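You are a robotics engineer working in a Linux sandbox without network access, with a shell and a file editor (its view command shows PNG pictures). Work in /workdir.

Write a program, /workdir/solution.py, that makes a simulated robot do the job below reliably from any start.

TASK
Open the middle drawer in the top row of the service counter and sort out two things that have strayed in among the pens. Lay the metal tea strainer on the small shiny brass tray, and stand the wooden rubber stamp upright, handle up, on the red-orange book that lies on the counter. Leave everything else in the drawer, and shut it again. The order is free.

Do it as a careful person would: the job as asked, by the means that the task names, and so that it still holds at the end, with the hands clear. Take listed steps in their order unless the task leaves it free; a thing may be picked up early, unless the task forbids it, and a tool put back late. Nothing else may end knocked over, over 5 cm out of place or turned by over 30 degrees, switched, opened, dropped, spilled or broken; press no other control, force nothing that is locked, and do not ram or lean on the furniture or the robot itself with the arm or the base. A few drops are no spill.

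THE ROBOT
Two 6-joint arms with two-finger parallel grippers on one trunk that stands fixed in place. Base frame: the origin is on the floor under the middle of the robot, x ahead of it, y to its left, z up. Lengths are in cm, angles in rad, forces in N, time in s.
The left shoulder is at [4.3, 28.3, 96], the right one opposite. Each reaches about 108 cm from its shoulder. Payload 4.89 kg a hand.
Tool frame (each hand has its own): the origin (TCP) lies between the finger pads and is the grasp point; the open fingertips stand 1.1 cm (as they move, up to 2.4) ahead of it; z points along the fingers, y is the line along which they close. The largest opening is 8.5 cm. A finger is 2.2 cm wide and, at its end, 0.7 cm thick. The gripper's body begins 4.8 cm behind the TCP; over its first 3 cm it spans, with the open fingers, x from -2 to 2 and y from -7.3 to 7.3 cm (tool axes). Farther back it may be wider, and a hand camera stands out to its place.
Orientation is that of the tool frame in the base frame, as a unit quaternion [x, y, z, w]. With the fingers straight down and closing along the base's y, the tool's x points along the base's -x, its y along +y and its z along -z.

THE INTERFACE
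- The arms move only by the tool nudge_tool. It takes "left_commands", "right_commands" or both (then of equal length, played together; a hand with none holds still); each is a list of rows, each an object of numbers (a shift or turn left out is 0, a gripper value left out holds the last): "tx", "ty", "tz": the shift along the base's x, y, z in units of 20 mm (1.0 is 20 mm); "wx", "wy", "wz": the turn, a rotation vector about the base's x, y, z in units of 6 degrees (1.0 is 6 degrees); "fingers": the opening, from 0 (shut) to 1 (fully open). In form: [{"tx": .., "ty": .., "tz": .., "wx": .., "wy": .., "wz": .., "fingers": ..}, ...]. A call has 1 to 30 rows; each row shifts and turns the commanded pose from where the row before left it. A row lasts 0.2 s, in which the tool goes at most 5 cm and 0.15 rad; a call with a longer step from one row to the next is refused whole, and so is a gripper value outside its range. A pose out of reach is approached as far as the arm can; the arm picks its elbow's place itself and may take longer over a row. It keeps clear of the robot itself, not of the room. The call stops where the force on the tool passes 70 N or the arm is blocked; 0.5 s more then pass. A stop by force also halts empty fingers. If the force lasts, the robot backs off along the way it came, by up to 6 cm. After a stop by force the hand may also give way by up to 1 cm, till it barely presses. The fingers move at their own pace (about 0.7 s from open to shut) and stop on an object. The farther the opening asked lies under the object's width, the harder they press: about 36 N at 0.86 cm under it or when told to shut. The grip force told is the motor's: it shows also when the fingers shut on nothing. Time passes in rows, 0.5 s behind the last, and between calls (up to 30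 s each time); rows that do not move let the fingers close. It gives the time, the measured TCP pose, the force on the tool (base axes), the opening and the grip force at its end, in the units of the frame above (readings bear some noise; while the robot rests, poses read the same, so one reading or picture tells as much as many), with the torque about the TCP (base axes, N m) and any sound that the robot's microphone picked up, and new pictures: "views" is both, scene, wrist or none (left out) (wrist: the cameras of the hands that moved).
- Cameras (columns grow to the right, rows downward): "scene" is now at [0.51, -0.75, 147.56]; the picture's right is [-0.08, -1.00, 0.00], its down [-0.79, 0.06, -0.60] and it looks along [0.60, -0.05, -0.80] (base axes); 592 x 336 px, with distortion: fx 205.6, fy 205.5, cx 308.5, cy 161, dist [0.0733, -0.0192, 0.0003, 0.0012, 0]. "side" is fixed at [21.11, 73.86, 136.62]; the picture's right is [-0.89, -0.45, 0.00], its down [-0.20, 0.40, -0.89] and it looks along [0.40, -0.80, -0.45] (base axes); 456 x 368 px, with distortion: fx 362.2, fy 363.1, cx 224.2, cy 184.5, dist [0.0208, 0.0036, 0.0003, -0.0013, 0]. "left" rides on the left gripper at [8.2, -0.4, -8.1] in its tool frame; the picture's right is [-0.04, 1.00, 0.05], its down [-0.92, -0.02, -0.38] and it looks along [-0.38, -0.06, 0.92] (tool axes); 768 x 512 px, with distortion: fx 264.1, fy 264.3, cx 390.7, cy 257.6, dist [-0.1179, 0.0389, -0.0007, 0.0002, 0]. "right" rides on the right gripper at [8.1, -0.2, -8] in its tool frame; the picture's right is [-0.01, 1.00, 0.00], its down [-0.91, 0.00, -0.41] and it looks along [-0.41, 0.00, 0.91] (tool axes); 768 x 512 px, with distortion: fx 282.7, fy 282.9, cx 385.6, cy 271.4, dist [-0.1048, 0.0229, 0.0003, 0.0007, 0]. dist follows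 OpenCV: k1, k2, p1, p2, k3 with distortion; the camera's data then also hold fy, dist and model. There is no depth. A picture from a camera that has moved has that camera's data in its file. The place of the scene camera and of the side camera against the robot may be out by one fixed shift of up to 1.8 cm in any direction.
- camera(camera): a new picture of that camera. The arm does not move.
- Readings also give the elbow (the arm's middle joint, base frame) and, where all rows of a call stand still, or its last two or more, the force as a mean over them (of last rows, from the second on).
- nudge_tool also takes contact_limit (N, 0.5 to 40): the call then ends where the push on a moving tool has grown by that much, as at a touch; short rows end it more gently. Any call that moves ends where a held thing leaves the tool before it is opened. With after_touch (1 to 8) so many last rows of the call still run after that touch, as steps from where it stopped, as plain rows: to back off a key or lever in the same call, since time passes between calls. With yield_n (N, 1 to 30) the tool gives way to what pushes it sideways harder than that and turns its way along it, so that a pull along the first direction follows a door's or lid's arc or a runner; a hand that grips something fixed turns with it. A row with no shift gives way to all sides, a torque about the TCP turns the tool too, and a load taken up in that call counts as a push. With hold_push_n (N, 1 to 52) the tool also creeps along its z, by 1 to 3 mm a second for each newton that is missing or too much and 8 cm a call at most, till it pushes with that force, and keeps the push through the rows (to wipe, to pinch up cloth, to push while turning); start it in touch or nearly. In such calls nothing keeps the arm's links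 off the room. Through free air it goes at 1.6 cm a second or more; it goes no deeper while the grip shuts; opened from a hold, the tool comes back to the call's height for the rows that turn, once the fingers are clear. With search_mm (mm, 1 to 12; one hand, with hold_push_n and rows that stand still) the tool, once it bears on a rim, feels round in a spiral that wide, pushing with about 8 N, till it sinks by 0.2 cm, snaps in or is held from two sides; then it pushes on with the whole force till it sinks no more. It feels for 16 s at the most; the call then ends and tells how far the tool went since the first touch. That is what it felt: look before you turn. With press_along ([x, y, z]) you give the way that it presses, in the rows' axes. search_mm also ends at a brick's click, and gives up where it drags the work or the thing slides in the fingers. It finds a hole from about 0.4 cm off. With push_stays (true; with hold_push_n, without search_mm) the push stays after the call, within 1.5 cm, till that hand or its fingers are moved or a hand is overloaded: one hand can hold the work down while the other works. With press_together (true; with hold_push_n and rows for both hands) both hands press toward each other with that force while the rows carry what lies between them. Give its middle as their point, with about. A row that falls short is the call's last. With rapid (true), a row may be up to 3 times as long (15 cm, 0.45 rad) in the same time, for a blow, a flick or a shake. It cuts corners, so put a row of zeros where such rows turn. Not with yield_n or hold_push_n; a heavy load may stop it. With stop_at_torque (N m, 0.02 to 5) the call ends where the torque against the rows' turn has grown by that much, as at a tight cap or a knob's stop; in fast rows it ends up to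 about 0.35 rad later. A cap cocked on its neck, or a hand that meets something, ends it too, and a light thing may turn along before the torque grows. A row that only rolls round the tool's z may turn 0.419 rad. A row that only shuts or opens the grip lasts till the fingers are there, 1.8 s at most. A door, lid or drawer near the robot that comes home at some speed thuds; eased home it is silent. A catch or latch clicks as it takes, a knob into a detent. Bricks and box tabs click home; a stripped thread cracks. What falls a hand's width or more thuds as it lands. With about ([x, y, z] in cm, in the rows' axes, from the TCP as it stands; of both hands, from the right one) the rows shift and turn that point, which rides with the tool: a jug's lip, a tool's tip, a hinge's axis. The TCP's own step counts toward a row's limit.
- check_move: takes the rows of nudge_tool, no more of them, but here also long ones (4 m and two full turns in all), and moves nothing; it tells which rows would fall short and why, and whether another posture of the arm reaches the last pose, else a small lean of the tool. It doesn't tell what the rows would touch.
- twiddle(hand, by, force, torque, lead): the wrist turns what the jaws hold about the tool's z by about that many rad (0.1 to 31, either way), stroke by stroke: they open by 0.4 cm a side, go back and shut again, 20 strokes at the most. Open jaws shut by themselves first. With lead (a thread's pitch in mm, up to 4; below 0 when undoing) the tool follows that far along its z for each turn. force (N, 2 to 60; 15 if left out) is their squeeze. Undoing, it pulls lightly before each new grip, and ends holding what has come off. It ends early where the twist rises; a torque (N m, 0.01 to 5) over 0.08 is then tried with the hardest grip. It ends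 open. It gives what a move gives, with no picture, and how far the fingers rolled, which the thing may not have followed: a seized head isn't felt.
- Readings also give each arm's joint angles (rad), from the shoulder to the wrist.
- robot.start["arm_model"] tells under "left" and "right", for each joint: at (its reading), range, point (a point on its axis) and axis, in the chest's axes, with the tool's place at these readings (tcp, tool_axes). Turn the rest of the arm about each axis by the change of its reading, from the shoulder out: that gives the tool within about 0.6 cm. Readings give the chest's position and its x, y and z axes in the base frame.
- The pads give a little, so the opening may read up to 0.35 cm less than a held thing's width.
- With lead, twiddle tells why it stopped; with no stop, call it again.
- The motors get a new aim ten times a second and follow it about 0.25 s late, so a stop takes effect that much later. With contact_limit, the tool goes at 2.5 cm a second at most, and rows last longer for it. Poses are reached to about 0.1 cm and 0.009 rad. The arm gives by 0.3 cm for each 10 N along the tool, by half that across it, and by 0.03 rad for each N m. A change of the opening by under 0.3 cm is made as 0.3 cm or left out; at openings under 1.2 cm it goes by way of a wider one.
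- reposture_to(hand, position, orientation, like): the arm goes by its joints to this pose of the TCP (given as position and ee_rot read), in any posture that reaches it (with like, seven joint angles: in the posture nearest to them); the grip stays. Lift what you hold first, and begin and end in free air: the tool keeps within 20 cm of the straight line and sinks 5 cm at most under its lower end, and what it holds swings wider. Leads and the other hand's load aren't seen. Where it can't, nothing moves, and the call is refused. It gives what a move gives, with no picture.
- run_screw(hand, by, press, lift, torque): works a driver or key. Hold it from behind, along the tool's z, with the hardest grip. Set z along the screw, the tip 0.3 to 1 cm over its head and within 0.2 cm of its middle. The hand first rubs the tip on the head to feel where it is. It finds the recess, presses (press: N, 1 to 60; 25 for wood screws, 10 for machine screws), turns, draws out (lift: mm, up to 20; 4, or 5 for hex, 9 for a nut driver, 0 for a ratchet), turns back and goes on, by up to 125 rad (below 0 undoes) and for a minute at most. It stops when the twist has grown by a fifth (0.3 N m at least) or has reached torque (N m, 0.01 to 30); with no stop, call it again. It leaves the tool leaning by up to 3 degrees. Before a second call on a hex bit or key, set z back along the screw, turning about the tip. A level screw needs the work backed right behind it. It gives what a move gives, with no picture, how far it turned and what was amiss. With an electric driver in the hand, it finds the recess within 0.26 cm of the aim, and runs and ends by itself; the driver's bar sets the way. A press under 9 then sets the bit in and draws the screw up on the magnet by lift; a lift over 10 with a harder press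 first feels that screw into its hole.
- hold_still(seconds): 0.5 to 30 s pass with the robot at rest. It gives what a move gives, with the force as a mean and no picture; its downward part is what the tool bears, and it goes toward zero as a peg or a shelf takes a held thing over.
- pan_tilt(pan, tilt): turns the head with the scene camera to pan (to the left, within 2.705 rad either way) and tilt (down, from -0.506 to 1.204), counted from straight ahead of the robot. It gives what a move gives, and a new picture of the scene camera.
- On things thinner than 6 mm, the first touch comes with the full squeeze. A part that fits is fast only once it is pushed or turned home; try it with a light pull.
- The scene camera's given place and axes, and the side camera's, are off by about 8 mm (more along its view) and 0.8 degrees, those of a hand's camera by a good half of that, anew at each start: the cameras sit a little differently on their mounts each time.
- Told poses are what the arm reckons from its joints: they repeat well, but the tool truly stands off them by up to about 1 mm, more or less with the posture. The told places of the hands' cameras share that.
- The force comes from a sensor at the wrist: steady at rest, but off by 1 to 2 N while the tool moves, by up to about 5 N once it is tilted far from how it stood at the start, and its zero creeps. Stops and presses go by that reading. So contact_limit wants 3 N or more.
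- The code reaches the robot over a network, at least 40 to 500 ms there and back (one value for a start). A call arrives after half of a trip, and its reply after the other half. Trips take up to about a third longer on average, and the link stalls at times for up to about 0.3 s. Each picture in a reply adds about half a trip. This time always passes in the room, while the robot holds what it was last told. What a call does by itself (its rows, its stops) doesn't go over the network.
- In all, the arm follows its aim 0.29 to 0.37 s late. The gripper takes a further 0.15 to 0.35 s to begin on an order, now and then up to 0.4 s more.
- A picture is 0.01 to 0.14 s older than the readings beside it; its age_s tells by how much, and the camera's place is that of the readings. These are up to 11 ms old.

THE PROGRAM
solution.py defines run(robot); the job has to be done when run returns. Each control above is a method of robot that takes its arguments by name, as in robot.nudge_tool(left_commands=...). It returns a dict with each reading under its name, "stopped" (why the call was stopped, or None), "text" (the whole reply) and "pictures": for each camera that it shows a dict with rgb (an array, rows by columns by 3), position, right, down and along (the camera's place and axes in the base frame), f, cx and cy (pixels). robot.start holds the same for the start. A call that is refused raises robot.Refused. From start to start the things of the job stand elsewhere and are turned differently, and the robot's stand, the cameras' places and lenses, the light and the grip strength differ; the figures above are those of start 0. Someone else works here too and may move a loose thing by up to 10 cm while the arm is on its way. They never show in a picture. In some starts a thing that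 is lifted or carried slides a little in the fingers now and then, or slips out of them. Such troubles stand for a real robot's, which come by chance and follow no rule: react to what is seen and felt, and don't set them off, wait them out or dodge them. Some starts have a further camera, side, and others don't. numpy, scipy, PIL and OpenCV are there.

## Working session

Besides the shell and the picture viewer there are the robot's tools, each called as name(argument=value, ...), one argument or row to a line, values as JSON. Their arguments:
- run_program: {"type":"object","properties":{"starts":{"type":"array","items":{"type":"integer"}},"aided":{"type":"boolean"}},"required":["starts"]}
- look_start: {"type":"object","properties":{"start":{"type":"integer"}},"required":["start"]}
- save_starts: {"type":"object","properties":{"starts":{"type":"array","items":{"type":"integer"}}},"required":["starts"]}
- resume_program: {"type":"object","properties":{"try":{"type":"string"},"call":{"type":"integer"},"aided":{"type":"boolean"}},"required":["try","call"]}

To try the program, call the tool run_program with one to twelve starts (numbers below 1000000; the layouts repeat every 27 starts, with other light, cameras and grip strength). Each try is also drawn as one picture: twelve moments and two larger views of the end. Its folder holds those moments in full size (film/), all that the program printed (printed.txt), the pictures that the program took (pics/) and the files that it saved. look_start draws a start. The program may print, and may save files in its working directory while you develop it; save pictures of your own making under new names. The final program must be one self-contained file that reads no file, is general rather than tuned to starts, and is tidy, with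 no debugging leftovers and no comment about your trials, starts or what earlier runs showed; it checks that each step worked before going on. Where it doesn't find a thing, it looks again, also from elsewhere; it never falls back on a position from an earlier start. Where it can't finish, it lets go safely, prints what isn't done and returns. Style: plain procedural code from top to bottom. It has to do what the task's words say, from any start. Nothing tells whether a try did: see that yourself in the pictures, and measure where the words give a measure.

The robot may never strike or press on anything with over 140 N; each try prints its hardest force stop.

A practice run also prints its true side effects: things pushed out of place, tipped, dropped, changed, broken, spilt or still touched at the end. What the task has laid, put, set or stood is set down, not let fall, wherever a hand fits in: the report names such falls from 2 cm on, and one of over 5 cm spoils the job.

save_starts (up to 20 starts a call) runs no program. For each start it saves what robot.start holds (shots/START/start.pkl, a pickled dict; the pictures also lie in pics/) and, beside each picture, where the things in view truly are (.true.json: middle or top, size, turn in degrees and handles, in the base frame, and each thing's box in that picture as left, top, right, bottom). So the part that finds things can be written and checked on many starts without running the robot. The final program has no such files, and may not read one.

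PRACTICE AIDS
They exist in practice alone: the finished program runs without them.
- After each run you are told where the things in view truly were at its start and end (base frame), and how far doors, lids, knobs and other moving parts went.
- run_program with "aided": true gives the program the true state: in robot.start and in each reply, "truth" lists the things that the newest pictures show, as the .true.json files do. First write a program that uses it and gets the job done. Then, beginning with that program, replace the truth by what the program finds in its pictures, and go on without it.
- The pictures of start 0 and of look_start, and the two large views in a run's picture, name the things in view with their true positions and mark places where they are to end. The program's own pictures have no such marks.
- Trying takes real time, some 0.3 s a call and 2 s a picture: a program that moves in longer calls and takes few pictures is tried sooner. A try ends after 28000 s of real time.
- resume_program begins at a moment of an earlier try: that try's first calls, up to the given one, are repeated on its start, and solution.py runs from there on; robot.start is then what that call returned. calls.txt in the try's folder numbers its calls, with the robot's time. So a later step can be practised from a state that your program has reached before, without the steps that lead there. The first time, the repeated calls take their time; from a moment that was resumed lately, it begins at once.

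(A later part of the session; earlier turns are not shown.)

View /workdir/dev/m0.png

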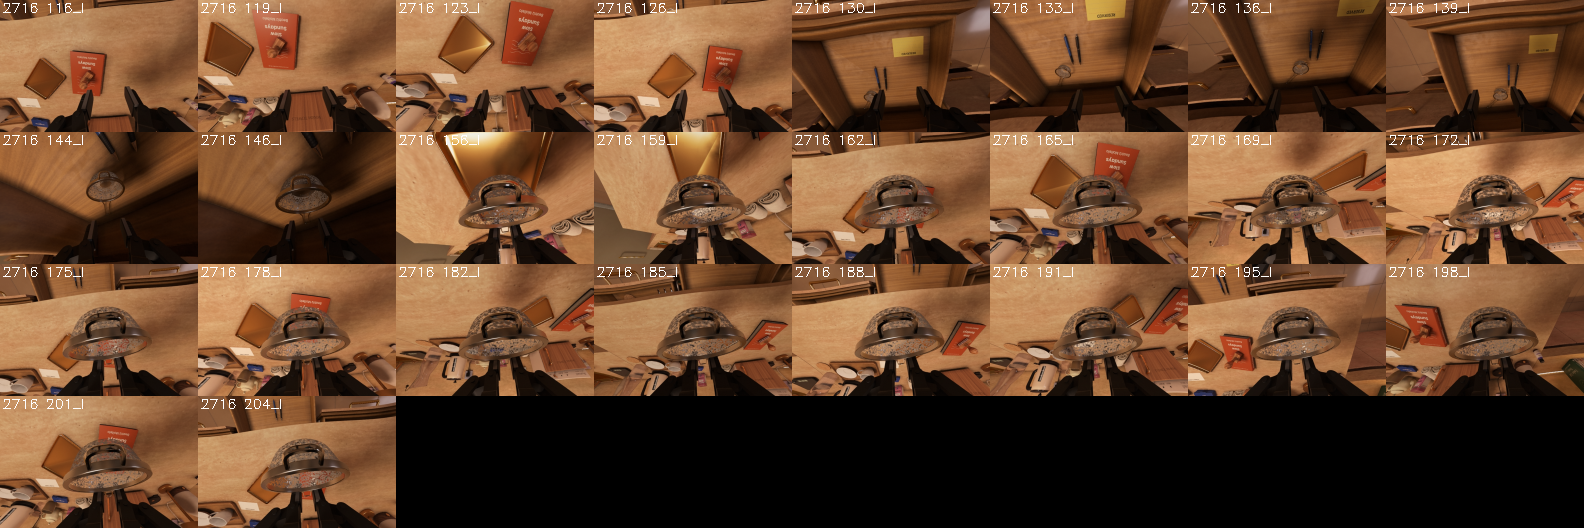

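View /workdir/dev/end22.png

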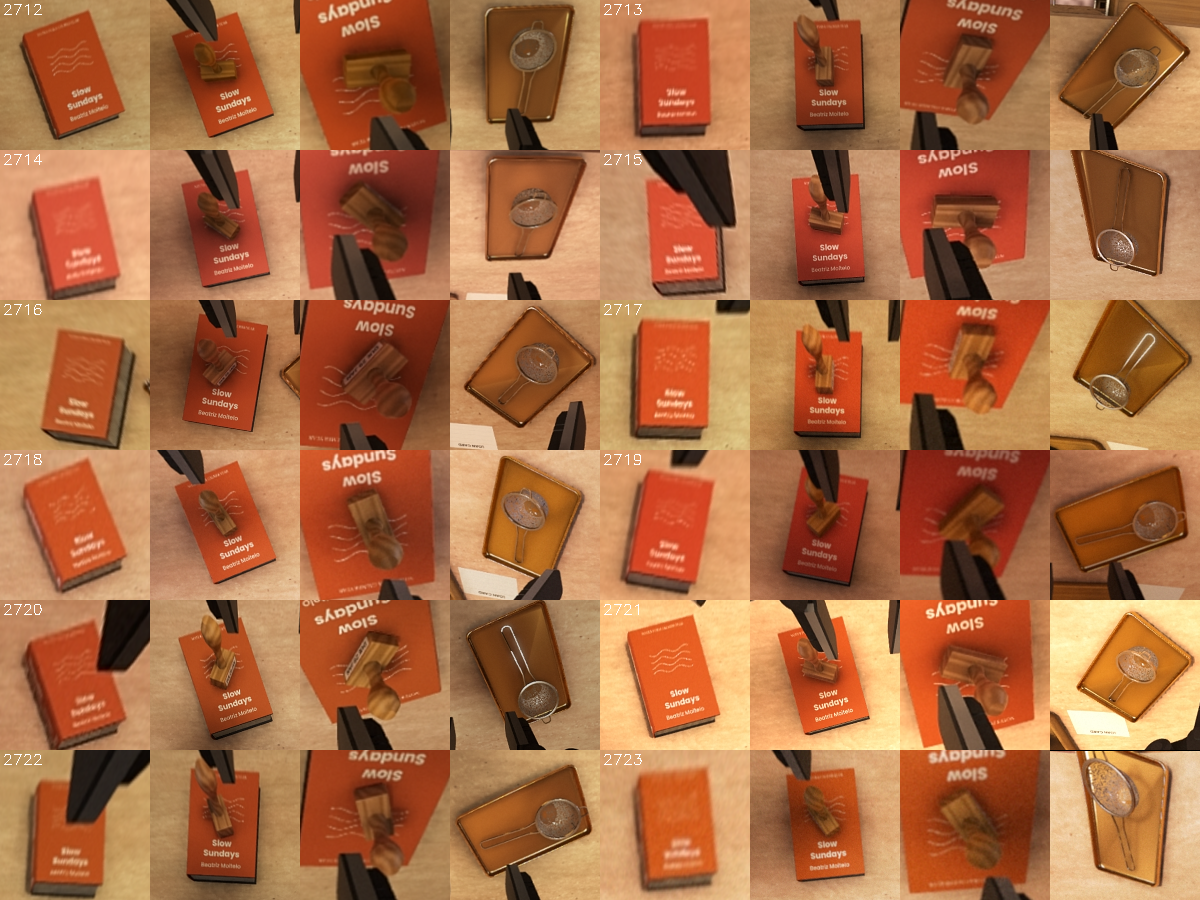

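```bash
cd /workdir && sed -n 1,470p solution.py
```

```text
"""Take the tea strainer and the rubber stamp out of the middle top drawer, put them away, shut it.

Lengths are in cm. A pose is a 4 x 4 matrix in the base frame. The counter's frame has its origin in
the middle of the top's front edge, x into the counter, y to the left, z up. Things are found by
fitting their outlines to the edges in several pictures; every move is checked against a box model
of the furniture before it is made.
"""
import itertools

import cv2
import numpy as np
from scipy import ndimage
from scipy.optimize import least_squares
from scipy.spatial.transform import Rotation

X, Y, UP = np.eye(3)
HANDS = ("left", "right")
SIDE = {"left": 1, "right": -1}

# The furniture, in the counter's frame with the drawer shut.
COUNTER_WIDTH = 161.6
USUAL_COUNTER_HEIGHT = 85.0             # only where the fit of the counter begins
SLAB = 7.8                              # thickness of the top
HANDLE = np.array([-3.6, 0.0, -15.7])
BAR = 1.16                              # thickness of the handle
TRAVEL = 39.4
DRAWER_FLOOR = -26.6
DRAWER_INSIDE = (3.7, 49.5, 22.9)       # front, back, half the width
WALL_TOP = -14.7
WALL = 1.2                              # thickness of the drawer's sides

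# The things. A stamp's frame lies in its foot; a strainer's in the middle of its wires, x toward the bowl.
GOES_ON = {"stamp": "book", "strainer": "tray"}
SIZE = {"book": np.array([20.9, 13.8, 2.4]), "tray": np.array([21.6, 13.6, 1.3])}
TOP = {"book": 2.4, "tray": 0.4}
BLOCK = (6.2, 3.0, 1.95)
KNOB_HEIGHT, KNOB_RADIUS = 6.35, 1.38
RING_AT, RING_RADIUS = 4.6, 3.4
BALLS = {
    "stamp": np.array([(x, y, 1, 1.0) for x in (-2.3, 0, 2.3) for y in (-0.7, 0.7)]
                      + [(0, 0, 3.6, 1), (0, 0, KNOB_HEIGHT, 1.45)]),
    "strainer": np.array([(x, 0, 0, 0.8) for x in (-8.5, -6.4, -4.3, -2.2, 0, 8.5)] + [(RING_AT, 0, -0.3, 3.4)]),
}
BOXES = {
    "book": [((-10.5, -7, 0), (10.5, 7, 2.4))],
    "tray": [((-11, -7, 0), (11, 7, 0.4)), ((-11, 6.6, 0), (11, 7, 1.4)), ((-11, -7, 0), (11, -6.6, 1.4)),
             ((10.6, -7, 0), (11, 7, 1.4)), ((-11, -7, 0), (-10.6, 7, 1.4))],
    "stamp": [((-3.1, -1.5, 0), (3.1, 1.5, 2)), ((-1.3, -1.3, 2), (1.3, 1.3, 7.8))],
    "strainer": [((-9.2, -0.9, -0.2), (9.2, 0.9, 0.2)), ((1.4, -3.2, -3.1), (7.8, 3.2, 0.3))],
}

# Outline scores: to take a fit without looking farther, to take it at all, and to confirm a known place.
SURE = {"stamp": 0.25, "strainer": 0.3}
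LIKELY = {"stamp": 0.2, "strainer": 0.24, "book": 0.3, "tray": 0.3}
STILL = {"stamp": 0.2, "strainer": 0.3, "book": 0.3, "tray": 0.35}

# How far back along the fingers a grip is begun, and how high over its place a thing is brought.
APPROACH = 8.0
HOVER = 5.0


# ---------------------------------------------------------------- geometry

def unit(v):
    v = np.asarray(v)
    return v / np.maximum(np.linalg.norm(v, axis=-1, keepdims=True), 1e-9)


def shift(v):
    """Pose that only moves by v; v may be a stack of vectors."""
    v = np.asarray(v, float)
    pose = np.tile(np.eye(4), v.shape[:-1] + (1, 1))
    pose[..., :3, 3] = v
    return pose


def turn(v):
    """Pose that only turns by the rotation vector v, in degrees; v may be a stack of vectors."""
    v = np.asarray(v, float)
    pose = shift(np.zeros_like(v))
    pose[..., :3, :3] = Rotation.from_rotvec(np.radians(v)).as_matrix()
    return pose


def apply(pose, points):
    """The points, given in the pose's frame, in the frame outside it."""
    points = np.asarray(points, float)
    moved = np.atleast_2d(points) @ np.swapaxes(pose[..., :3, :3], -1, -2) + pose[..., None, :3, 3]
    return moved[..., 0, :] if points.ndim == 1 else moved


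def inside(pose, points):
    """The points in the pose's own frame."""
    return apply(np.linalg.inv(pose), points)


def grid(*axes):
    return np.stack(np.meshgrid(*axes, indexing="ij"), -1)


def angle_between(a, b):
    return np.degrees(Rotation.from_matrix(b[:3, :3] @ a[:3, :3].T).magnitude())


# ---------------------------------------------------------------- pictures

def prepare(name, raw, readings):
    """A picture without lens distortion, with its edge directions and a mask of what is not gripper."""
    rows, cols = raw["rgb"].shape[:2]
    lens = np.array([[raw["f"], 0, raw["cx"]], [0, raw.get("fy", raw["f"]), raw["cy"]], [0, 0, 1.0]])
    pad = np.array([cols // 12, rows // 14]) * (name in HANDS)
    centre = lens[:2, 2] + pad
    pinhole = np.array([[raw["f"], 0, centre[0]], [0, raw["f"], centre[1]], [0, 0, 1.0]])
    maps = cv2.initUndistortRectifyMap(lens, np.asarray(raw.get("dist", np.zeros(5)), float), None, pinhole,
                                       (int(cols + 2 * pad[0]), int(rows + 2 * pad[1])), cv2.CV_32FC1)
    told = shift(raw["position"])
    told[:3, :3] = Rotation.from_matrix(np.transpose([raw["right"], raw["down"], raw["along"]])).as_matrix()
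    rgb = cv2.remap(np.ascontiguousarray(raw["rgb"]), *maps, cv2.INTER_CUBIC, borderMode=cv2.BORDER_REPLICATE)
    free = (maps[0] > 2) & (maps[0] < cols - 3) & (maps[1] > 2) & (maps[1] < rows - 3)
    picture = {"name": name, "rgb": rgb, "f": raw["f"], "centre": centre, "told": told, "pose": told,
               "free": free.astype(np.uint8), "edges": edge_directions(rgb) * free[..., None]}
    if name in HANDS:
        picture.update(tool=tool_pose(readings, name), width=readings[name + "_width"])
    return picture


def log_colours(rgb, blur):
    return np.log(cv2.GaussianBlur(rgb.astype(np.float32), (0, 0), blur) + 12)


def edge_directions(rgb):
    """Per pixel, cosine and sine of twice the gradient's angle, scaled from 0 (grain) to 1 (clear edge)."""
    colours = log_colours(rgb, 0.8)
    gx, gy = cv2.Sobel(colours, -1, 1, 0), cv2.Sobel(colours, -1, 0, 1)
    tensor = np.dstack([(gx * gx - gy * gy).sum(2), (2 * gx * gy).sum(2), (gx * gx + gy * gy).sum(2)])
    tensor = cv2.GaussianBlur(tensor, (0, 0), 0.8)
    strength = np.sqrt(tensor[..., 2:]) + 1e-4
    return tensor[..., :2] / (strength * (strength + 2 * np.median(strength)))


def pixels(picture, points):
    """Columns and rows of base-frame points; points behind the camera land far outside."""
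    seen = (np.asarray(points) - picture["pose"][:3, 3]) @ picture["pose"][:3, :3]
    at = seen[..., :2] / np.maximum(seen[..., 2:], 0.5) * picture["f"] + picture["centre"]
    return np.where(seen[..., 2:] > 0.5, at, -1e4).astype(np.float32)


def sample(image, at):
    """The image's values at a two-dimensional array of pixel places."""
    return cv2.remap(image, np.ascontiguousarray(at, np.float32), None, cv2.INTER_LINEAR)


def blank_out(picture, balls):
    """Marks what the balls (x, y, z, radius) hide, so that no edge there counts."""
    for ball in balls:
        ray = ball[:3] - picture["pose"][:3, 3]
        if ray @ picture["pose"][:3, 2] > ball[3] + 0.6:
            across = unit(np.cross(ray, picture["pose"][:3, 0]))
            angles = np.linspace(0, 2 * np.pi, 12, endpoint=False)[:, None]
            rim = ball[:3] + 1.1 * ball[3] * (np.cos(angles) * across + np.sin(angles) * np.cross(unit(ray), across))
            cv2.fillConvexPoly(picture["free"], pixels(picture, rim).astype(np.int32), 0)
    picture["edges"] *= picture["free"][..., None]


def tool_pose(readings, hand):
    pose = shift(readings[hand + "_position"])
    pose[:3, :3] = Rotation.from_quat(readings[hand + "_ee_rot"]).as_matrix()
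    return pose


# ---------------------------------------------------------------- the hand cameras' true mounts

def pad_edges(width):
    """Points on the finger pads' outlines as a hand's camera sees them, and points just beside them."""
    y = width / 2 + 0.03
    lines = [((0.87, y + 0.15, 1.1), (0.87, y + 0.55, 1.1), (0.07, 0, 0.06)),
             ((0.6, y, 1.1), (-0.6, y, 1.1), (0, -0.1, 0)),
             ((-1.1, y, 0.2), (-1.1, y, -2.3), (0, -0.1, 0))]
    on = np.concatenate([np.linspace(a, b, 5) * [1, s, 1] for a, b, _ in lines for s in (1, -1)])
    out = np.concatenate([np.tile(o, (5, 1)) * [1, s, 1] for _, _, o in lines for s in (1, -1)])
    return on, out


def measure_pads(pictures):
    """Where the pads' outlines truly lie in pictures with open fingers: points, pixels, and normals."""
    opened = [p for p in pictures if p["width"] > 8.3]
    first = dict(opened[0], pose=opened[0]["told"])
    light = np.mean([cv2.GaussianBlur(p["rgb"].mean(2).astype(np.float32), (0, 0), 0.7) for p in opened], 0)
    on, out = pad_edges(np.mean([p["width"] for p in opened]))
    steps = np.arange(-1.2, 1.21, 0.08)
    tries = on + grid(steps, steps, steps).reshape(-1, 1, 3)
    beside, within = (sample(light, pixels(first, apply(first["tool"], tries + s * out))) for s in (1, -1))
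    best = tries[np.argmax(np.log((beside + 12) / (within + 12)).mean(1))]
    at = pixels(first, apply(first["tool"], best))
    along = np.repeat(unit(at[4::5] - at[::5]), 5, 0)
    normal = along[:, ::-1] * [1, -1]
    normal *= np.sign(((pixels(first, apply(first["tool"], best + out)) - at) * normal).sum(1, keepdims=True))
    offsets = np.arange(-3.5, 3.51, 0.25)
    rise = np.maximum(np.gradient(sample(light, at[:, None] + offsets[:, None] * normal[:, None]), axis=1), 1e-3) ** 3
    return first, apply(first["tool"], on), at + normal * (rise @ offsets / rise.sum(1))[:, None], normal


def matched_rays(pictures):
    """For pairs of pictures, the rays (in the cameras' axes) of the details that both show."""
    sift = cv2.SIFT_create(1500, contrastThreshold=0.01)
    for picture in pictures:
        if "rays" not in picture:
            grey = cv2.createCLAHE(2.0, (6, 4)).apply(cv2.cvtColor(picture["rgb"], cv2.COLOR_RGB2GRAY))
            spots, picture["details"] = sift.detectAndCompute(grey, cv2.erode(picture["free"], np.ones((9, 9))))
            at = (np.reshape([s.pt for s in spots], (-1, 2)) - 0.25 - picture["centre"]) / picture["f"]
            picture["rays"] = unit(np.c_[at, np.ones(len(at))])
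    pairs = []
    for a, b in itertools.combinations([p for p in pictures if len(p["rays"]) > 10], 2):
        if np.linalg.norm(a["told"][:3, 3] - b["told"][:3, 3]) > 4:
            nearest = cv2.BFMatcher().knnMatch(a["details"], b["details"], k=2)
            good = np.array([(m.queryIdx, m.trainIdx) for m, n in nearest if m.distance < 0.75 * n.distance])
            if len(good) > 5:
                pairs.append((a, b, a["rays"][good[:, 0]], b["rays"][good[:, 1]]))
    return pairs


def fit_mount(pictures):
    """The correction to a hand camera's told pose that makes its pictures agree with each other and the pads."""
    first, pad_points, pad_pixels, pad_normals = measure_pads(pictures)
    pairs = matched_rays(pictures)

    def misfit(x):
        mount = shift(x[:3]) @ turn(x[3:])
        off = pixels(dict(first, pose=first["told"] @ mount), pad_points) - pad_pixels
        parts = [0.7 * x, 0.7 * (off * pad_normals).sum(1)]
        for a, b, rays_a, rays_b in pairs:
            pose_a, pose_b = a["told"] @ mount, b["told"] @ mount
            rays_a, rays_b = rays_a @ pose_a[:3, :3].T, rays_b @ pose_b[:3, :3].T
            plane_a, plane_b = (np.cross(pose_a[:3, 3] - pose_b[:3, 3], r) for r in (rays_a, rays_b))
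            parts.append(a["f"] * (plane_a * rays_b).sum(1) / np.sqrt((plane_a ** 2 + plane_b ** 2).sum(1)))
        return np.concatenate(parts)

    x = np.zeros(6)
    sound = np.abs(misfit(x)) < 8
    sound[:6 + len(pad_points)] = True
    for loss, scale in (("soft_l1", 1.0), ("cauchy", 0.7)):
        x = least_squares(lambda v: misfit(v - 1)[sound], x + 1, loss=loss, f_scale=scale, diff_step=0.01).x - 1
    return shift(x[:3]) @ turn(x[3:])


# ---------------------------------------------------------------- outlines and their fit to pictures
# An outline is an array of rows: a point, the edge's direction there, the normal of the face that has to
# look at the camera (zero if the edge always shows), and for round parts the radius to the silhouette.

def stroke(a, b, count, facing=(0, 0, 0), radius=0.0):
    a, b = np.asarray(a, float), np.asarray(b, float)
    points = a + (np.arange(count)[:, None] + 0.5) / count * (b - a)
    return np.c_[points, np.tile(np.r_[unit(b - a), facing, radius], (count, 1))]


def rod(a, b, count, radius):
    return np.vstack([stroke(a, b, count, radius=radius), stroke(b, a, count, radius=radius)])


def circle(centre, radius, count, bulge=0.0):
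    spins = turn(np.arange(count)[:, None] * 360 / count * UP)
    return np.c_[centre + radius * spins[:, :3, 0], spins[:, :3, 1], np.tile([0, 0, 0, bulge], (count, 1))]


def rectangle(centre, u, v, gap, facing=(0, 0, 0)):
    corners = [centre + u + v, centre - u + v, centre - u - v, centre + u - v]
    return np.vstack([stroke(a, b, max(1, round(np.linalg.norm(b - a) / gap)), facing)
                      for a, b in zip(corners, corners[1:] + corners[:1])])


def posed(pose, outline):
    return np.c_[apply(pose, outline[:, :3]), outline[:, 3:6] @ pose[:3, :3].T, outline[:, 6:9] @ pose[:3, :3].T,
                 outline[:, 9]]


def counter_outline():
    end = COUNTER_WIDTH / 2
    return np.vstack([stroke((0, -end, -0.1), (0, end, -0.1), 100), stroke((0, -end, -SLAB), (0, end, -SLAB), 30, -X),
                      stroke((0, end, 0), (22, end, 0), 25), stroke((0, -end, 0), (22, -end, 0), 25)])


def handle_outline():
    return np.vstack([rod((0, -6.3, 0), (0, 6.3, 0), 14, BAR / 2)]
                     + [rod((1.2, y, 0), (3.4, y, 0), 5, BAR / 2) for y in (-8, 8)])


def slab_outline(size):
    """The upper edges of a book or a tray, and the feet of the sides that look at the camera."""
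    u, v = size[0] / 2 * X, size[1] / 2 * Y
    feet = [stroke(a - b, a + b, round(np.linalg.norm(b) / 0.6), unit(a))
            for a, b in ((u, v), (-u, v), (v, u), (-v, u))]
    return np.vstack(feet + [rectangle(size[2] * UP, u, v, 1.2)])


def stamp_outline(rest):
    half = np.diag(BLOCK) / 2
    faces = [rectangle(half[2] + s * half[i], half[i - 1], half[i - 2], 1.3, s * np.eye(3)[i])
             for i in range(3) for s in (1, -1) if s * rest[2, i] > -0.7]
    neck = [rod((0, 0, 2.6), (0, 0, 4.4), 3, 0.58)]
    knob = circle(apply(rest, KNOB_HEIGHT * UP), 0, 24, bulge=KNOB_RADIUS)
    return np.vstack([posed(rest, np.vstack(faces + neck)), knob])


def strainer_outline(rest):
    wires = [stroke((x0, s * y0, 0), (x1, s * y1, 0), count) for s in (1, -1) for x0, y0, x1, y1, count in
             ((-8.6, 0.75, -0.8, 0.57, 11), (-0.8, 0.57, 1.1, 0.92, 2), (8.2, 0.75, 8.9, 0.7, 1))]
    ends = [stroke((x, -0.4, 0), (x, 0.4, 0), 2) for x in (-9.15, 9.15)]
    rings = [circle(RING_AT * X, RING_RADIUS, 28), circle(RING_AT * X, RING_RADIUS - 0.4, 14)]
    return posed(rest, np.vstack(wires + ends + rings))


def project_outline(picture, outline, poses):
    """Pixels, doubled normal angle (cosine, sine) and visibility of the outline's points, for each pose."""
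    to_camera = (np.linalg.inv(picture["pose"]) @ poses).astype(np.float32)
    rows = np.ascontiguousarray(np.swapaxes(to_camera[:, :3, :3], 0, 1))
    outline = outline.astype(np.float32)
    x, y, z = rows @ outline[:, :3].T + to_camera[:, :3, 3].T[..., None]
    tx, ty, tz = rows @ outline[:, 3:6].T
    fx, fy, fz = rows @ outline[:, 6:9].T
    shows = (fx * x + fy * y + fz * z <= 0) & (z > 2)
    nx, ny, nz = y * tz - z * ty, z * tx - x * tz, x * ty - y * tx
    flat = nx * nx + ny * ny + 1e-9
    out = outline[:, 9] / np.sqrt(flat + nz * nz)
    zoom = np.float32(picture["f"]) / np.maximum(z + out * nz, 1)
    at = np.dstack([(x + out * nx) * zoom, (y + out * ny) * zoom]) + picture["centre"].astype(np.float32)
    return at, (nx * nx - ny * ny) / flat, 2 * nx * ny / flat, shows


def agreement(pictures, outline, poses, blur=0.0):
    """How well the pictures' edges run along the outline at each pose: about 0 for chance, 1 at best.

    With blur (cm) the edges are smeared, so that poses that far off still score.
    """
    total, seen, wanted = np.zeros((3, len(poses)))
    for picture in pictures:
        edges = picture["edges"]
        smear = blur * picture["f"] / np.linalg.norm(poses[:, :3, 3].mean(0) - picture["pose"][:3, 3])
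        if smear > 0.6:
            edges = cv2.GaussianBlur(edges, (0, 0), smear)
        for first in range(0, len(poses), 500):
            part = slice(first, first + 500)
            at, cosine, sine, shows = project_outline(picture, outline, poses[part])
            found = sample(edges, at)
            total[part] += ((found[..., 0] * cosine + found[..., 1] * sine) * shows).sum(1)
            seen[part] += (sample(picture["free"], at) * shows).sum(1)
            wanted[part] += shows.sum(1)
    return total / np.maximum(seen, 0.6 * wanted + 1)


def polish(pictures, outline, pose, reach):
    """The best pose near the given one and its score; reach is x, y, z (cm) and three turns (degrees), own axes."""
    free = np.flatnonzero(reach)
    pattern = grid(*[np.linspace(-1, 1, 5 if len(free) < 4 else 3)] * len(free)).reshape(-1, len(free))
    steps = np.zeros((len(pattern), 6))
    steps[:, free] = pattern[np.argsort(np.abs(pattern).sum(1))] * np.asarray(reach)[free]
    for scale in (1, 0.5, 0.25, 0.1) if len(free) < 4 else (0.7, 0.5, 0.35, 0.25, 0.17, 0.11, 0.07, 0.04):
        poses = pose @ shift(scale * steps[:, :3]) @ turn(scale * steps[:, 3:])
        scores = agreement(pictures, outline, poses, 0.3 * scale * max(reach[:3]) * (scale > 0.2))
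        pose = poses[np.argmax(scores)]
    return pose, scores.max()


def evidence(pictures, outline, pose, earlier):
    """The agreement at a pose, less what any crowd of edges would give, and what earlier pictures showed already."""
    crowd = agreement(pictures, outline, pose[None], 0.8) + np.maximum(agreement(earlier, outline, pose[None]), 0)
    return (agreement(pictures, outline, pose[None]) - crowd / 2)[0]


def search(pictures, outline, poses, gap, earlier=()):
    """The best fit among level poses that lie on a grid with this gap, and the evidence for it."""
    scores = agreement(pictures, outline, poses, 0.35 * gap)
    leading = np.argsort(-scores)[:4000]
    poses = poses[leading]
    scores = scores[leading] - 0.7 * np.maximum(agreement(earlier, outline, poses, 0.35 * gap), 0)
    fits = []
    for _ in range(4):
        best = poses[np.argmax(scores)]
        pose = polish(pictures, outline, best, (gap, gap, 0, 0, 0, 6))[0]
        fits.append((pose, evidence(pictures, outline, pose, earlier)))
        alike = (np.linalg.norm(poses[:, :3, 3] - best[:3, 3], axis=1) < 2.5) & (poses[:, :3, 0] @ best[:3, 0] > 0.9)
        scores[alike] = -1
    return best_fit(fits)


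def best_fit(fits):
    return max(fits, key=lambda fit: fit[1])


def spun(frame, spots, yaws):
    """Poses at each of the spots in the frame, with each of the turns about its z."""
    return (frame @ shift(spots).reshape(-1, 1, 4, 4) @ turn(np.outer(yaws, UP))).reshape(-1, 4, 4)


# ---------------------------------------------------------------- finding the counter, the book and the tray

def brightness_steps(pictures, frame, xs, ys, axis):
    """Seen from above on the frame's plane: by how much it gets lighter along the axis, from -1 to 1."""
    points = apply(frame, grid(xs, ys, [0])[:, :, 0])
    total, seen = 0, 0
    for picture in pictures:
        at = pixels(picture, points)
        light = np.log(sample(picture["rgb"], at).mean(2, dtype=np.float32) + 12)
        free = cv2.erode(sample(picture["free"], at), np.ones((5, 5)))
        total = total + np.clip((np.roll(light, -2, axis) - np.roll(light, 2, axis)) / 0.7, -1, 1) * free
        seen = seen + free
    return total / np.maximum(seen, 1.5)


def counter_from_above(pictures):
    """The counter's rough pose: its top is a light area with a long straight edge toward the robot."""
    span = np.arange(-170.0, 171.0)
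    points = grid(span, span, [USUAL_COUNTER_HEIGHT])[:, :, 0]
    near = np.linalg.norm(points[..., :2], axis=2) < 150
    total, seen = 0, 0
    for picture in pictures:
        at = pixels(picture, points)
        light = sample(picture["rgb"], at).mean(2, dtype=np.float32)
        free = sample(picture["free"], at) * near
        total = total + np.clip(light / np.percentile(light[free > 0], 92), 0.3, 1) * free
        seen = seen + free
    light, known = np.float32(total / np.maximum(seen, 1)), np.float32(seen > 0)
    best = (-np.inf, 0, 0)
    for yaw in np.arange(-75.0, 75.1):
        at = apply(turn(yaw * UP), grid(np.arange(25.0, 125.0), span[40:-40], [0])[:, :, 0])[..., 1::-1] - span[0]
        values, valid = sample(light, at), sample(known, at) > 0.99
        rise = ((values[3:] - values[:-3]) * valid[3:] * valid[:-3]).sum(1)
        best = max(best, (rise.max(), yaw, 26.5 + np.argmax(rise)))
    frame = turn(best[1] * UP) @ shift([best[2], 0, USUAL_COUNTER_HEIGHT])
    rise = brightness_steps(pictures, frame, np.arange(2.0, 20.0), span, 1).mean(0)
    width = round(COUNTER_WIDTH)
    both_ends = ndimage.gaussian_filter1d(rise[:-width] - rise[width:], 1.5)
    return frame @ shift((span[np.argmax(both_ends)] + width / 2) * Y)


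def tints(pictures, points):
    """For a grid of points on the counter: how much red outweighs green and blue, beyond the counter's own hue."""
    total, seen = np.zeros(points.shape), np.zeros(points.shape[:2])
    for picture in pictures:
        at = pixels(picture, points)
        free = sample(picture["free"], at) > 0
        if free.sum() > 800:
            colours = sample(log_colours(picture["rgb"], 1.0), at)
            total[free] += colours[free] - np.median(colours[free], axis=0)
            seen[free] += 1
    colours = cv2.blur(total, (9, 9)) / np.maximum(cv2.blur(seen, (9, 9)), 0.3)[..., None]
    return colours[..., 0] - colours[..., 1], colours[..., 0] - colours[..., 2]


def find_base(job, name, pictures):
    """Finds the book or the tray on the counter by its colour and its outline; tells whether it did."""
    spots = grid(np.arange(1.0, 50), np.arange(-75.0, 76), [0])[:, :, 0]
    points = apply(job["counter"], spots + UP)
    red, warm = tints(pictures, points)
    if name == "book":
        likely = red > max(0.33, 0.8 * red.max())
    else:
        likely = (warm > 0.4) & (red < 0.45) & (np.linalg.norm(points - job["things"]["book"][:3, 3], axis=2) > 12)
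    if not likely.any():
        return False
    poses = spun(job["counter"], spots[ndimage.binary_dilation(likely, iterations=4)], np.arange(0, 180, 6))
    pose, score = search(pictures, slab_outline(SIZE[name]), poses, 1.0)
    if score > LIKELY[name]:
        job["things"][name] = pose
    return score > LIKELY[name]


# ---------------------------------------------------------------- the robot's shape and reach

def pad_advance(width):
    """How far the fingertips stand ahead of the TCP at this opening."""
```

```bash
cd /workdir && sed -n 470,880p solution.py
```

```text
    """How far the fingertips stand ahead of the TCP at this opening."""
    return np.sqrt(5.75 ** 2 - (width / 2 - 0.56) ** 2) - 3.3


def hand_balls(width):
    """The gripper with its camera and the wrist as balls (x, y, z, radius) in the tool's frame."""
    y, tip = width / 2, pad_advance(width)
    knuckle = (6.1 - 0.8 * (1 - width / 8.5) ** 2, -6.35 - 2.35 * width / 8.5)
    finger = [(x, y + 0.38, tip - back, 0.42) for x in (-0.7, 0.7) for back in (0.42, 1.3)]
    finger += [(x, y + 0.7, tip - back, 0.75) for x in (-0.45, 0.45) for back in (2.1, 3.2)]
    finger += [(x, y + 0.9, tip - 4.6, 1.1) for x in (-0.9, 0.9)]
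    finger += [(0, *spot, 1.1) for spot in np.linspace((y + 2.35, tip - 5.1), knuckle, 5)]
    finger += [(0, y + 1.6, tip - 4.1, 0.9), (0, y / 2 + 1.2, tip - 7.0, 2.0), (0, 3.6, -8.3, 1.9)]
    body = [(0, 0, -7.8, 2.6), (7.9, 0, -9.5, 2.2), (5.2, 0, -10.9, 1.0)]
    body += [(-4.3, side, z, 1.5) for side in (-0.8, 0.8) for z in (-9.2, -10.8)]
    body += [(0, 0, z, 4.0) for z in np.arange(-11.5, -28, -2.0)]
    return np.vstack([finger, np.multiply(finger, [1, -1, 1, 1]), body])


def arm_balls(hand, poses):
    """For tool poses: balls round wrist, forearm and upper arm, the joints' slack (cm or so), the wrist's roll."""
    upper, fore, inward = 42.5, 39.2, -SIDE[hand]
    base = np.array([6.0, 42.0 * SIDE[hand], 96.0])
    ahead = poses[:, :3, 2]
    wrist = poses[:, :3, 3] - 24.2 * ahead
    away = np.maximum(np.linalg.norm((wrist - base)[:, :2], axis=1), 13.5)
    swing = np.arctan2(*(wrist - base).T[1::-1]) - np.arcsin(13.4 * inward / away)
    out = np.c_[np.cos(swing), np.sin(swing), 0 * swing]
    across = np.cross(UP, out)
    link = unit(np.cross(ahead, across))
    knee = wrist - 10 * link
    far, high = ((knee - base) * out).sum(1), (knee - base)[:, 2]
    stretch = np.hypot(far, high)
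    rise = np.arctan2(high, far) + np.arccos(np.clip((upper**2 + stretch**2 - fore**2) / (2 * upper * stretch), -1, 1))
    elbow = base + upper * (np.cos(rise)[:, None] * out + np.sin(rise)[:, None] * UP)
    end = knee - 12.7 * inward * across
    pitch = np.arctan2(link[:, 2], (link * out).sum(1)) - np.arctan2((end - elbow)[:, 2], ((end - elbow) * out).sum(1))
    roll = np.arctan2((poses[:, :3, 1] * link).sum(1), (poses[:, :3, 1] * np.cross(link, ahead)).sum(1))
    slack = np.min([upper + fore - 0.6 - stretch, stretch - 17, away - 22, 30 * (3.0 - np.abs(roll)),
                    30 * (0.88 - np.abs((ahead * across).sum(1))), 30 * (4.6 - pitch), 30 * (pitch + 1.0)], 0)
    limbs = [(wrist - 4 * link, knee - 2.5 * link, 4, 4.2), (knee, end - 2.5 * inward * across, 5, 4.4),
             (end, elbow, 8, 4.8), (elbow, elbow + 13.8 * inward * across, 2, 7.0),
             (elbow + 13.8 * inward * across, base + 13.8 * inward * across, 8, 6.5)]
    balls = [np.c_[a + s * (b - a), np.full(len(poses), radius)]
             for a, b, count, radius in limbs for s in np.linspace(0, 1, count)]
    return np.stack(balls, 1), slack, roll


def moved_balls(pose, balls):
    centres = apply(pose, balls[:, :3])
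    return np.concatenate([centres, np.broadcast_to(balls[:, 3:], centres.shape[:-1] + (1,))], -1)


def whole_arm(readings, hand):
    """Balls round a hand and its arm as they stand."""
    pose = tool_pose(readings, hand)
    return np.vstack([moved_balls(pose, hand_balls(readings[hand + "_width"])), arm_balls(hand, pose[None])[0][0]])


# ---------------------------------------------------------------- the room as boxes, and ways through it

def fixed_boxes():
    """The counter with room for drawers that stand ajar and for the things along its back: low and high corners."""
    carcass = [((0, -81, -SLAB), (90, 81, 0)), ((2, -81, -12.4), (90, 81, -SLAB)), ((18, -220, -90), (90, 220, 0))]
    other_drawers = [((-10, 25.8, -90), (90, 81, -10.3)), ((-10, -81, -90), (90, -25.8, -10.3)),
                     ((-14, 42, -90), (90, 62, -15)), ((-14, -62, -90), (90, -42, -15)),
                     ((-13, -81, -90), (90, 81, -29))]
    along_back = [((34, -85, 0), (90, -28, 3)), ((41, -85, 0), (90, -28, 9)), ((43, 45, 0), (90, 85, 14)),
                  ((52, -220, 0), (90, 220, 32)), ((65, -220, 0), (90, 220, 150))]
    return carcass + other_drawers + along_back


def drawer_boxes():
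    """The drawer's front, handle, walls and floor."""
    front, back, half = DRAWER_INSIDE
    return [((0.1, -26, -30), (2.3, 26, -10.3)), ((2.3, -half, -29), (front, half, WALL_TOP)),
            ((-4.2, -8.6, -16.3), (0.1, 8.6, -15.1)), ((back, -half, -29), (back + WALL, half, WALL_TOP)),
            ((2.3, half, -29), (back, half + WALL, WALL_TOP)), ((2.3, -half - WALL, -29), (back, -half, WALL_TOP)),
            ((2.3, -half, -29), (back, half, DRAWER_FLOOR))]


def drawer_frame(job):
    return job["counter"] @ shift(-job["slid"] * X)


def room(job, hand, without=()):
    """What the hand has to keep clear of: groups of boxes with their frames, and the other arm's balls."""
    groups = {"trunk": (np.eye(4), [((-16, -58, 74), (16.5, 58, 81)), ((-7, -7, 0), (7, 7, 156)),
                                    ((-3, 33, 80), (15, 51, 104)), ((-3, -51, 80), (15, -33, 104))])}
    if job["counter"] is not None:
        groups.update(counter=(job["counter"], fixed_boxes()), drawer=(drawer_frame(job), drawer_boxes()))
        groups.update({name: (pose, BOXES[name]) for name, pose in job["things"].items()})
    other = whole_arm(job["now"], HANDS[hand == "left"])
    return {name: group for name, group in groups.items() if name not in without}, other[other[:, 3] > 1.8]


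def alone(space):
    """The same room without the other arm, for plans in which that arm is parked first."""
    return space[0], np.array([[-500.0, 0, 0, 1]])


def box_gaps(balls, frame, boxes):
    """For each row of balls, the smallest gap to any of the boxes."""
    low, high = np.array(boxes, np.float32).transpose(1, 0, 2)
    centres = inside(frame, balls[..., :3]).astype(np.float32)
    beyond = np.maximum(np.abs(centres[..., None, :] - (low + high) / 2) - (high - low) / 2, 0)
    return (np.sqrt(np.einsum("...i,...i", beyond, beyond).min(-1)) - balls[..., 3]).min(-1)


def clearance(space, hand, poses, shape):
    """For each tool pose, the smallest gap of the arm and the tool's balls (shape); below 0 if out of reach."""
    groups, other = space
    arm, slack, _ = arm_balls(hand, poses)
    gaps = np.minimum(slack, 0) - 1
    good = slack > 0
    if good.any():
        balls = np.concatenate([moved_balls(poses[good], shape), arm[good, :-8]], 1)
        gaps[good] = np.min([box_gaps(balls, *group) for group in groups.values()], 0)
        big = np.concatenate([balls[:, balls[0, :, 3] > 1.8], arm[good, -8:]], 1)
        apart = np.linalg.norm(big[:, :, None, :3] - other[:, :3], axis=3) - big[:, :, None, 3] - other[:, 3]
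        gaps[good] = np.minimum(gaps[good], apart.min((1, 2)) - 3)
    return gaps


def ramp(steps):
    """Shares of a way that is so many steps long, with shorter steps at both ends."""
    rising = np.minimum(np.arange(1, np.ceil(steps) + 3), 3)
    sums = np.cumsum(np.minimum(rising, rising[::-1]))
    return sums / sums[-1]


def leg(start, goal, long_way=False, step=2.0):
    """Poses on the straight line to the goal, turning about the vertical on the way."""
    quaternion = Rotation.from_matrix(goal[:3, :3] @ start[:3, :3].T).as_quat()
    yaw = (np.degrees(2 * np.arctan2(quaternion[2], quaternion[3])) + 180) % 360 - 180
    yaw -= np.copysign(360, yaw) * long_way
    lean = np.degrees(Rotation.from_matrix((turn(-yaw * UP) @ goal)[:3, :3] @ start[:3, :3].T).as_rotvec())
    way = goal[:3, 3] - start[:3, 3]
    shares = ramp(max(np.linalg.norm(way) / step, np.linalg.norm(lean + yaw * UP) / min(8, 4 * step)))[:, None]
    poses = turn(shares * yaw * UP) @ turn(shares * lean) @ start
    poses[:, :3, 3] = start[:3, 3] + shares * way
    return poses


def ways_up(job, pose):
    """Ways from a pose to a height at which the hand can pass over the counter, as lists of poses."""
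    counter = job["counter"]
    firsts = [pose, pose @ shift(-5 * UP), pose @ shift(-11 * UP), shift(6 * UP) @ pose,
              shift(-9 * counter[:3, 0]) @ pose, shift(4 * UP - 14 * counter[:3, 0]) @ pose]
    return [[pose, first, shift(max(0, counter[2, 3] + height - first[2, 3]) * UP + ahead * X) @ first]
            for first in firsts for height, ahead in ((12, 0), (21, 0), (21, 12))]


def plan_route(job, hand, start, goal, shape, space):
    """The stops (pose, long way round) of a short and roomy route, or None. A load stays over drawer or counter."""
    rated = {}

    def rate(a, b, long_way=False):
        key = (a.tobytes(), b.tobytes(), long_way)
        if key not in rated:
            poses = leg(a, b, long_way)
            gaps = clearance(space, hand, poses, shape)
            x, y, _ = inside(job["counter"], poses[:, :3, 3]).T
            over_floor = (x < 4) & ((np.abs(y) > 18) | (x < 8 - job["slid"])) & (len(shape) > len(hand_balls(0)))
            cost = (1 + 4 * np.maximum(3 - gaps, 0) ** 2 + 1000 * (gaps < least) + 10 * over_floor).sum()
            rated[key] = (cost, gaps.min(), long_way)
            if gaps.min() < -1 and not long_way and angle_between(a, b) > 20:
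                rated[key] = min(rated[key], rate(a, b, True))
        return rated[key]

    def legs(way):
        return [(*rate(a, b), b) for a, b in zip(way, way[1:]) if not np.allclose(a, b)]

    def cost(way):
        return sum(part[0] for part in legs(way))

    least = min(0.3, clearance(space, hand, start[None], shape)[0] - 0.25)
    way = [start, goal]
    if rate(start, goal)[1] < 2.5 or len(shape) > len(hand_balls(0)):
        out, back = min(ways_up(job, start), key=cost), min((w[::-1] for w in ways_up(job, goal)), key=cost)
        height = max(out[-1][2, 3], back[0][2, 3])
        hubs = [(52, 16 * SIDE[hand], height + 6), (64, 25 * SIDE[hand], height + 6)]
        hubs += [(*apply(job["counter"], (6, y, 0))[:2], height) for y in (-12, 12)]
        turns = [[]] + [[shift(hub - pose[:3, 3]) @ pose for pose in (out[-1], back[0])] for hub in hubs]
        way = min(way, *(out + middle + back for middle in turns), key=cost)
        for _ in way[2:]:
            way = min([way[:i] + way[i + 1:] for i in range(1, len(way) - 1)] + [way], key=cost)
    if any(gap < least for _, gap, _, _ in legs(way)):
        return None
    return [(pose, long_way) for _, _, long_way, pose in legs(way)]


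# ---------------------------------------------------------------- moving and looking

def where(job, hand):
    return tool_pose(job["now"], hand)


def rows_through(start, poses):
    poses = np.concatenate([start[None], poses])
    turns = Rotation.from_matrix(poses[1:, :3, :3] @ np.swapaxes(poses[:-1, :3, :3], 1, 2)).as_rotvec()
    values = np.c_[np.diff(poses[:, :3, 3], axis=0) / 2, np.degrees(turns) / 6]
    return [dict(zip(("tx", "ty", "tz", "wx", "wy", "wz"), row)) for row in values.tolist()]


def nudge(job, hand, rows, **options):
    try:
        job["now"] = job["robot"].nudge_tool(**{hand + "_commands": rows}, **options)
    except job["robot"].Refused:
        return False
    return not job["now"]["stopped"]


def follow(job, hand, poses, aim=None, **options):
    """Moves through the poses, one to a row; tells whether the tool got to the last.

    Rows count from the commanded pose. Where a contact holds the tool off that pose, it is given as aim.
    """
    rows = rows_through(where(job, hand) if aim is None else aim, poses)
    for first in range(0, len(rows), 30):
        if not nudge(job, hand, rows[first:first + 30], **options):
            return False
    end = where(job, hand)
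    return np.linalg.norm(end[:3, 3] - poses[-1][:3, 3]) < 0.7 and angle_between(end, poses[-1]) < 4


def glide(job, hand, goal, step, **options):
    return follow(job, hand, leg(where(job, hand), goal, False, step), **options)


def set_opening(job, hand, width):
    """Drives the fingers to the opening and gives the one they come to."""
    nudge(job, hand, [{"fingers": float(np.clip(width / 8.5, 0, 1))}, {}, {}])
    return job["now"][hand + "_width"]


def arm_can_follow(job, hand, stops):
    """Whether the robot itself finds the route within reach and clear of its own body."""
    start = where(job, hand)
    poses = np.concatenate([leg(a, *stop, 8.0) for a, stop in zip([start] + [s[0] for s in stops], stops)])
    poses = poses[np.unique(np.linspace(0, len(poses) - 1, 30).round().astype(int))]
    try:
        reply = job["robot"].check_move(**{hand + "_commands": rows_through(start, poses)})
    except job["robot"].Refused:
        return False
    return hand + " hand would fall short" not in reply


def tool_balls(job, hand, load):
    shape = hand_balls(job["now"][hand + "_width"])
    return shape if load is None else np.vstack([shape, load])


def travel(job, hand, goal, load=None):
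    """Goes to the goal by a clear route, with the balls of a load; doesn't move if there is none."""
    stops = plan_route(job, hand, where(job, hand), goal, tool_balls(job, hand, load), room(job, hand))
    if stops is None or (stops and not arm_can_follow(job, hand, stops)):
        return False
    return all(follow(job, hand, leg(where(job, hand), *stop, 4.0 if load is None else 2.5)) for stop in stops)


def pointing(yaw, lean, roll=0.0):
    """The tool's turn with the fingers leaning from straight down toward yaw, the camera behind them at roll 0."""
    yaw, lean, roll = (np.asarray(angle, float)[..., None] for angle in (yaw, lean, roll))
    return turn(yaw * UP) @ turn((180 - lean) * Y) @ turn(roll * UP)


def park(job, hand):
    goal = shift([40, 52 * SIDE[hand], 124]) @ pointing(0, 10)
    return np.linalg.norm(where(job, hand)[:3, 3] - goal[:3, 3]) < 2 or travel(job, hand, goal)


def take_over(job, hand):
    """Makes this the hand that works, and parks the other out of its way."""
    job["hand"] = hand
    return park(job, HANDS[hand == "left"])


def take_picture(job, name):
    picture = prepare(name, job["robot"].camera(camera=name)["pictures"][name], job["now"])
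    picture["pose"] = picture["told"] @ job["mounts"].get(name, np.eye(4))
    for hand in HANDS:
        blank_out(picture, whole_arm(job["now"], hand))
    return picture


def viewpoint(frame, target, distance, yaw, lean):
    """The tool pose whose camera has the target (in the frame) in the open part of its picture."""
    return frame @ shift(target) @ pointing(yaw, lean) @ shift([0.14 * distance - 8, 0, 8 - distance])


def look(job, hands, viewpoints, load=None):
    """A list with one picture from the first of the viewpoints that one of the hands can get to, or an empty one."""
    for hand, goal in itertools.product(hands, viewpoints):
        if clearance(alone(room(job, hand)), hand, goal[None], tool_balls(job, hand, load))[0] > 2:
            if take_over(job, hand) and travel(job, hand, goal, load):
                return [take_picture(job, hand)]
    return []


def busy_first(job):
    return sorted(HANDS, key=lambda hand: hand != job["hand"])


# ---------------------------------------------------------------- first look round

def calibrate(job, hand, pictures):
    """Fits the hand camera's mount to all its pictures so far, and corrects their poses."""
    job["album"][hand] += pictures
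    job["mounts"][hand] = fit_mount(job["album"][hand])
    for picture in job["album"][hand]:
        picture["pose"] = picture["told"] @ job["mounts"][hand]


def survey(job):
    """Finds the counter roughly from above, turning head and hands to the sides if need be."""
    pictures = []
    for yaw in (0, 35, -35):
        for hand in HANDS:
            set_opening(job, hand, 8.5)
            glide(job, hand, shift([40, 40 * SIDE[hand], 130]) @ pointing(yaw, 18), 4.5)
        job["now"] = job["robot"].pan_tilt(pan=float(np.radians(yaw)), tilt=0.8)
        pictures += [take_picture(job, name) for name in ("scene",) + HANDS]
        for hand, picture in zip(HANDS, pictures[-2:]):
            calibrate(job, hand, [picture])
        counter = polish(pictures, counter_outline(), counter_from_above(pictures), (2, 3, 0, 0, 0, 2))[0]
        front, ends = (agreement(pictures, part, counter[None], 0.8)[0] for part in np.split(counter_outline(), [130]))
        if front > 0.3 and ends > 0.2:
            job["counter"] = counter
            return True
    return False


def measure_counter(job):
    """Looks at the counter's front edge from several sides with each hand, and fits the counter exactly."""
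    for hand in HANDS:
        pictures = []
        for x, distance, yaw, lean in ((10, 36, -45, 14), (10, 36, 45, 14), (14, 38, 0, 0), (2, 40, 0, 36)):
            pictures += look(job, [hand], [viewpoint(job["counter"], (x, y * SIDE[hand], 0), distance, yaw, lean)
                                           for y in (20, 35, 50, 65)])
        calibrate(job, hand, pictures)
    pictures = job["album"]["left"] + job["album"]["right"]
    for reach in ((2, 3, 3, 0, 0, 1.5), (0.5, 0.7, 0.7, 0, 0, 0.4)):
        job["counter"], score = polish(pictures, counter_outline(), job["counter"], reach)
    return score > 0.35


# ---------------------------------------------------------------- the drawer

def find_handle(job, pictures):
    """Takes how far the drawer stands out, and the counter's middle, from the handle; tells whether it shows."""
    poses = job["counter"] @ shift(HANDLE + grid(np.arange(-24, 1, 0.2), np.arange(-2, 2.1, 0.4), [0]).reshape(-1, 3))
    rough = poses[np.argmax(agreement(pictures, handle_outline(), poses, 0.15))]
    pose, score = polish(pictures, handle_outline(), rough, (0.3, 0.3, 0.1, 0, 0, 0))
    if score > 0.3:
        x, y, _ = inside(job["counter"], pose[:3, 3])
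        job["slid"], job["counter"] = HANDLE[0] - x, job["counter"] @ shift(y * Y)
    return score > 0.3


def look_at_handle(job):
    """Measures how far a nearly shut drawer stands out."""
    pictures = []
    for distance, yaw, lean in ((36, 0, 22), (28, 0, 42), (30, 30, 30), (30, -30, 30)):
        viewpoints = [viewpoint(job["counter"], HANDLE - 3 * X, distance + more, yaw, lean - less)
                      for more in (0, 6) for less in (0, 8, 16)]
        pictures += look(job, busy_first(job), viewpoints)
        if len(pictures) > 1 and find_handle(job, pictures):
            return True
    return False


def handle_hold(job, slid, roll):
    """Tool poses on the handle: leaning under the counter's edge, more upright toward the robot's trunk."""
    slid = np.asarray(slid, float)
    lean = np.interp(slid, (8, 20), (38, 24))
    return job["counter"] @ shift(HANDLE - slid[..., None] * X) @ pointing(0, lean, roll) @ shift(-UP)


def wall_hold(job, slid, spot):
    """Tool poses on the top edge of one of the drawer's sides; spot is the depth, the side and the lean."""
    depth, side, lean = spot
    place = np.array([depth, side * (DRAWER_INSIDE[2] + WALL / 2), WALL_TOP + 0.2])
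    return job["counter"] @ shift(place - np.asarray(slid, float)[..., None] * X) @ pointing(0, lean)


def slide_options(job, goal):
    """Ways to slide the drawer toward the goal (hand, hold, how, how far out it gets), the best first."""
    slids = np.linspace(job["slid"], goal, int(abs(goal - job["slid"]) / 0.5) + 2)
    holds = [(handle_hold, roll) for roll in (90, -90)]
    holds += [(wall_hold, spot) for spot in itertools.product((8, 11, 15, 19), (1, -1), (0, 15))]
    options = []
    for hand, (hold, how) in itertools.product(HANDS, holds):
        space = alone(room(job, hand, ("drawer",)))
        poses = hold(job, slids, how)
        gaps = np.minimum(*(clearance(space, hand, poses @ shift(-back * UP), hand_balls(3.2)) for back in (0, 4)))
        count = np.argmax(np.append(gaps, 0) < 1)
        if count > 1:
            gain = abs(slids[count - 1] - job["slid"]) + 0.1 * min(gaps[:count].min(), 4)
            options.append((gain + 0.5 * (hand == job["hand"]), hand, hold, how, slids[count - 1]))
    return [option[1:] for option in sorted(options, key=lambda option: -option[0])]


def slide_once(job, hand, hold, how, goal):
    """Grips the drawer at hold(job, slid, how), slides it to the goal and lets go; tells whether it got there."""
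    grip = hold(job, job["slid"], how)
    if not take_over(job, hand):
        return False
    set_opening(job, hand, 3.2)
    if not travel(job, hand, grip @ shift(-4 * UP)):
        return False
```

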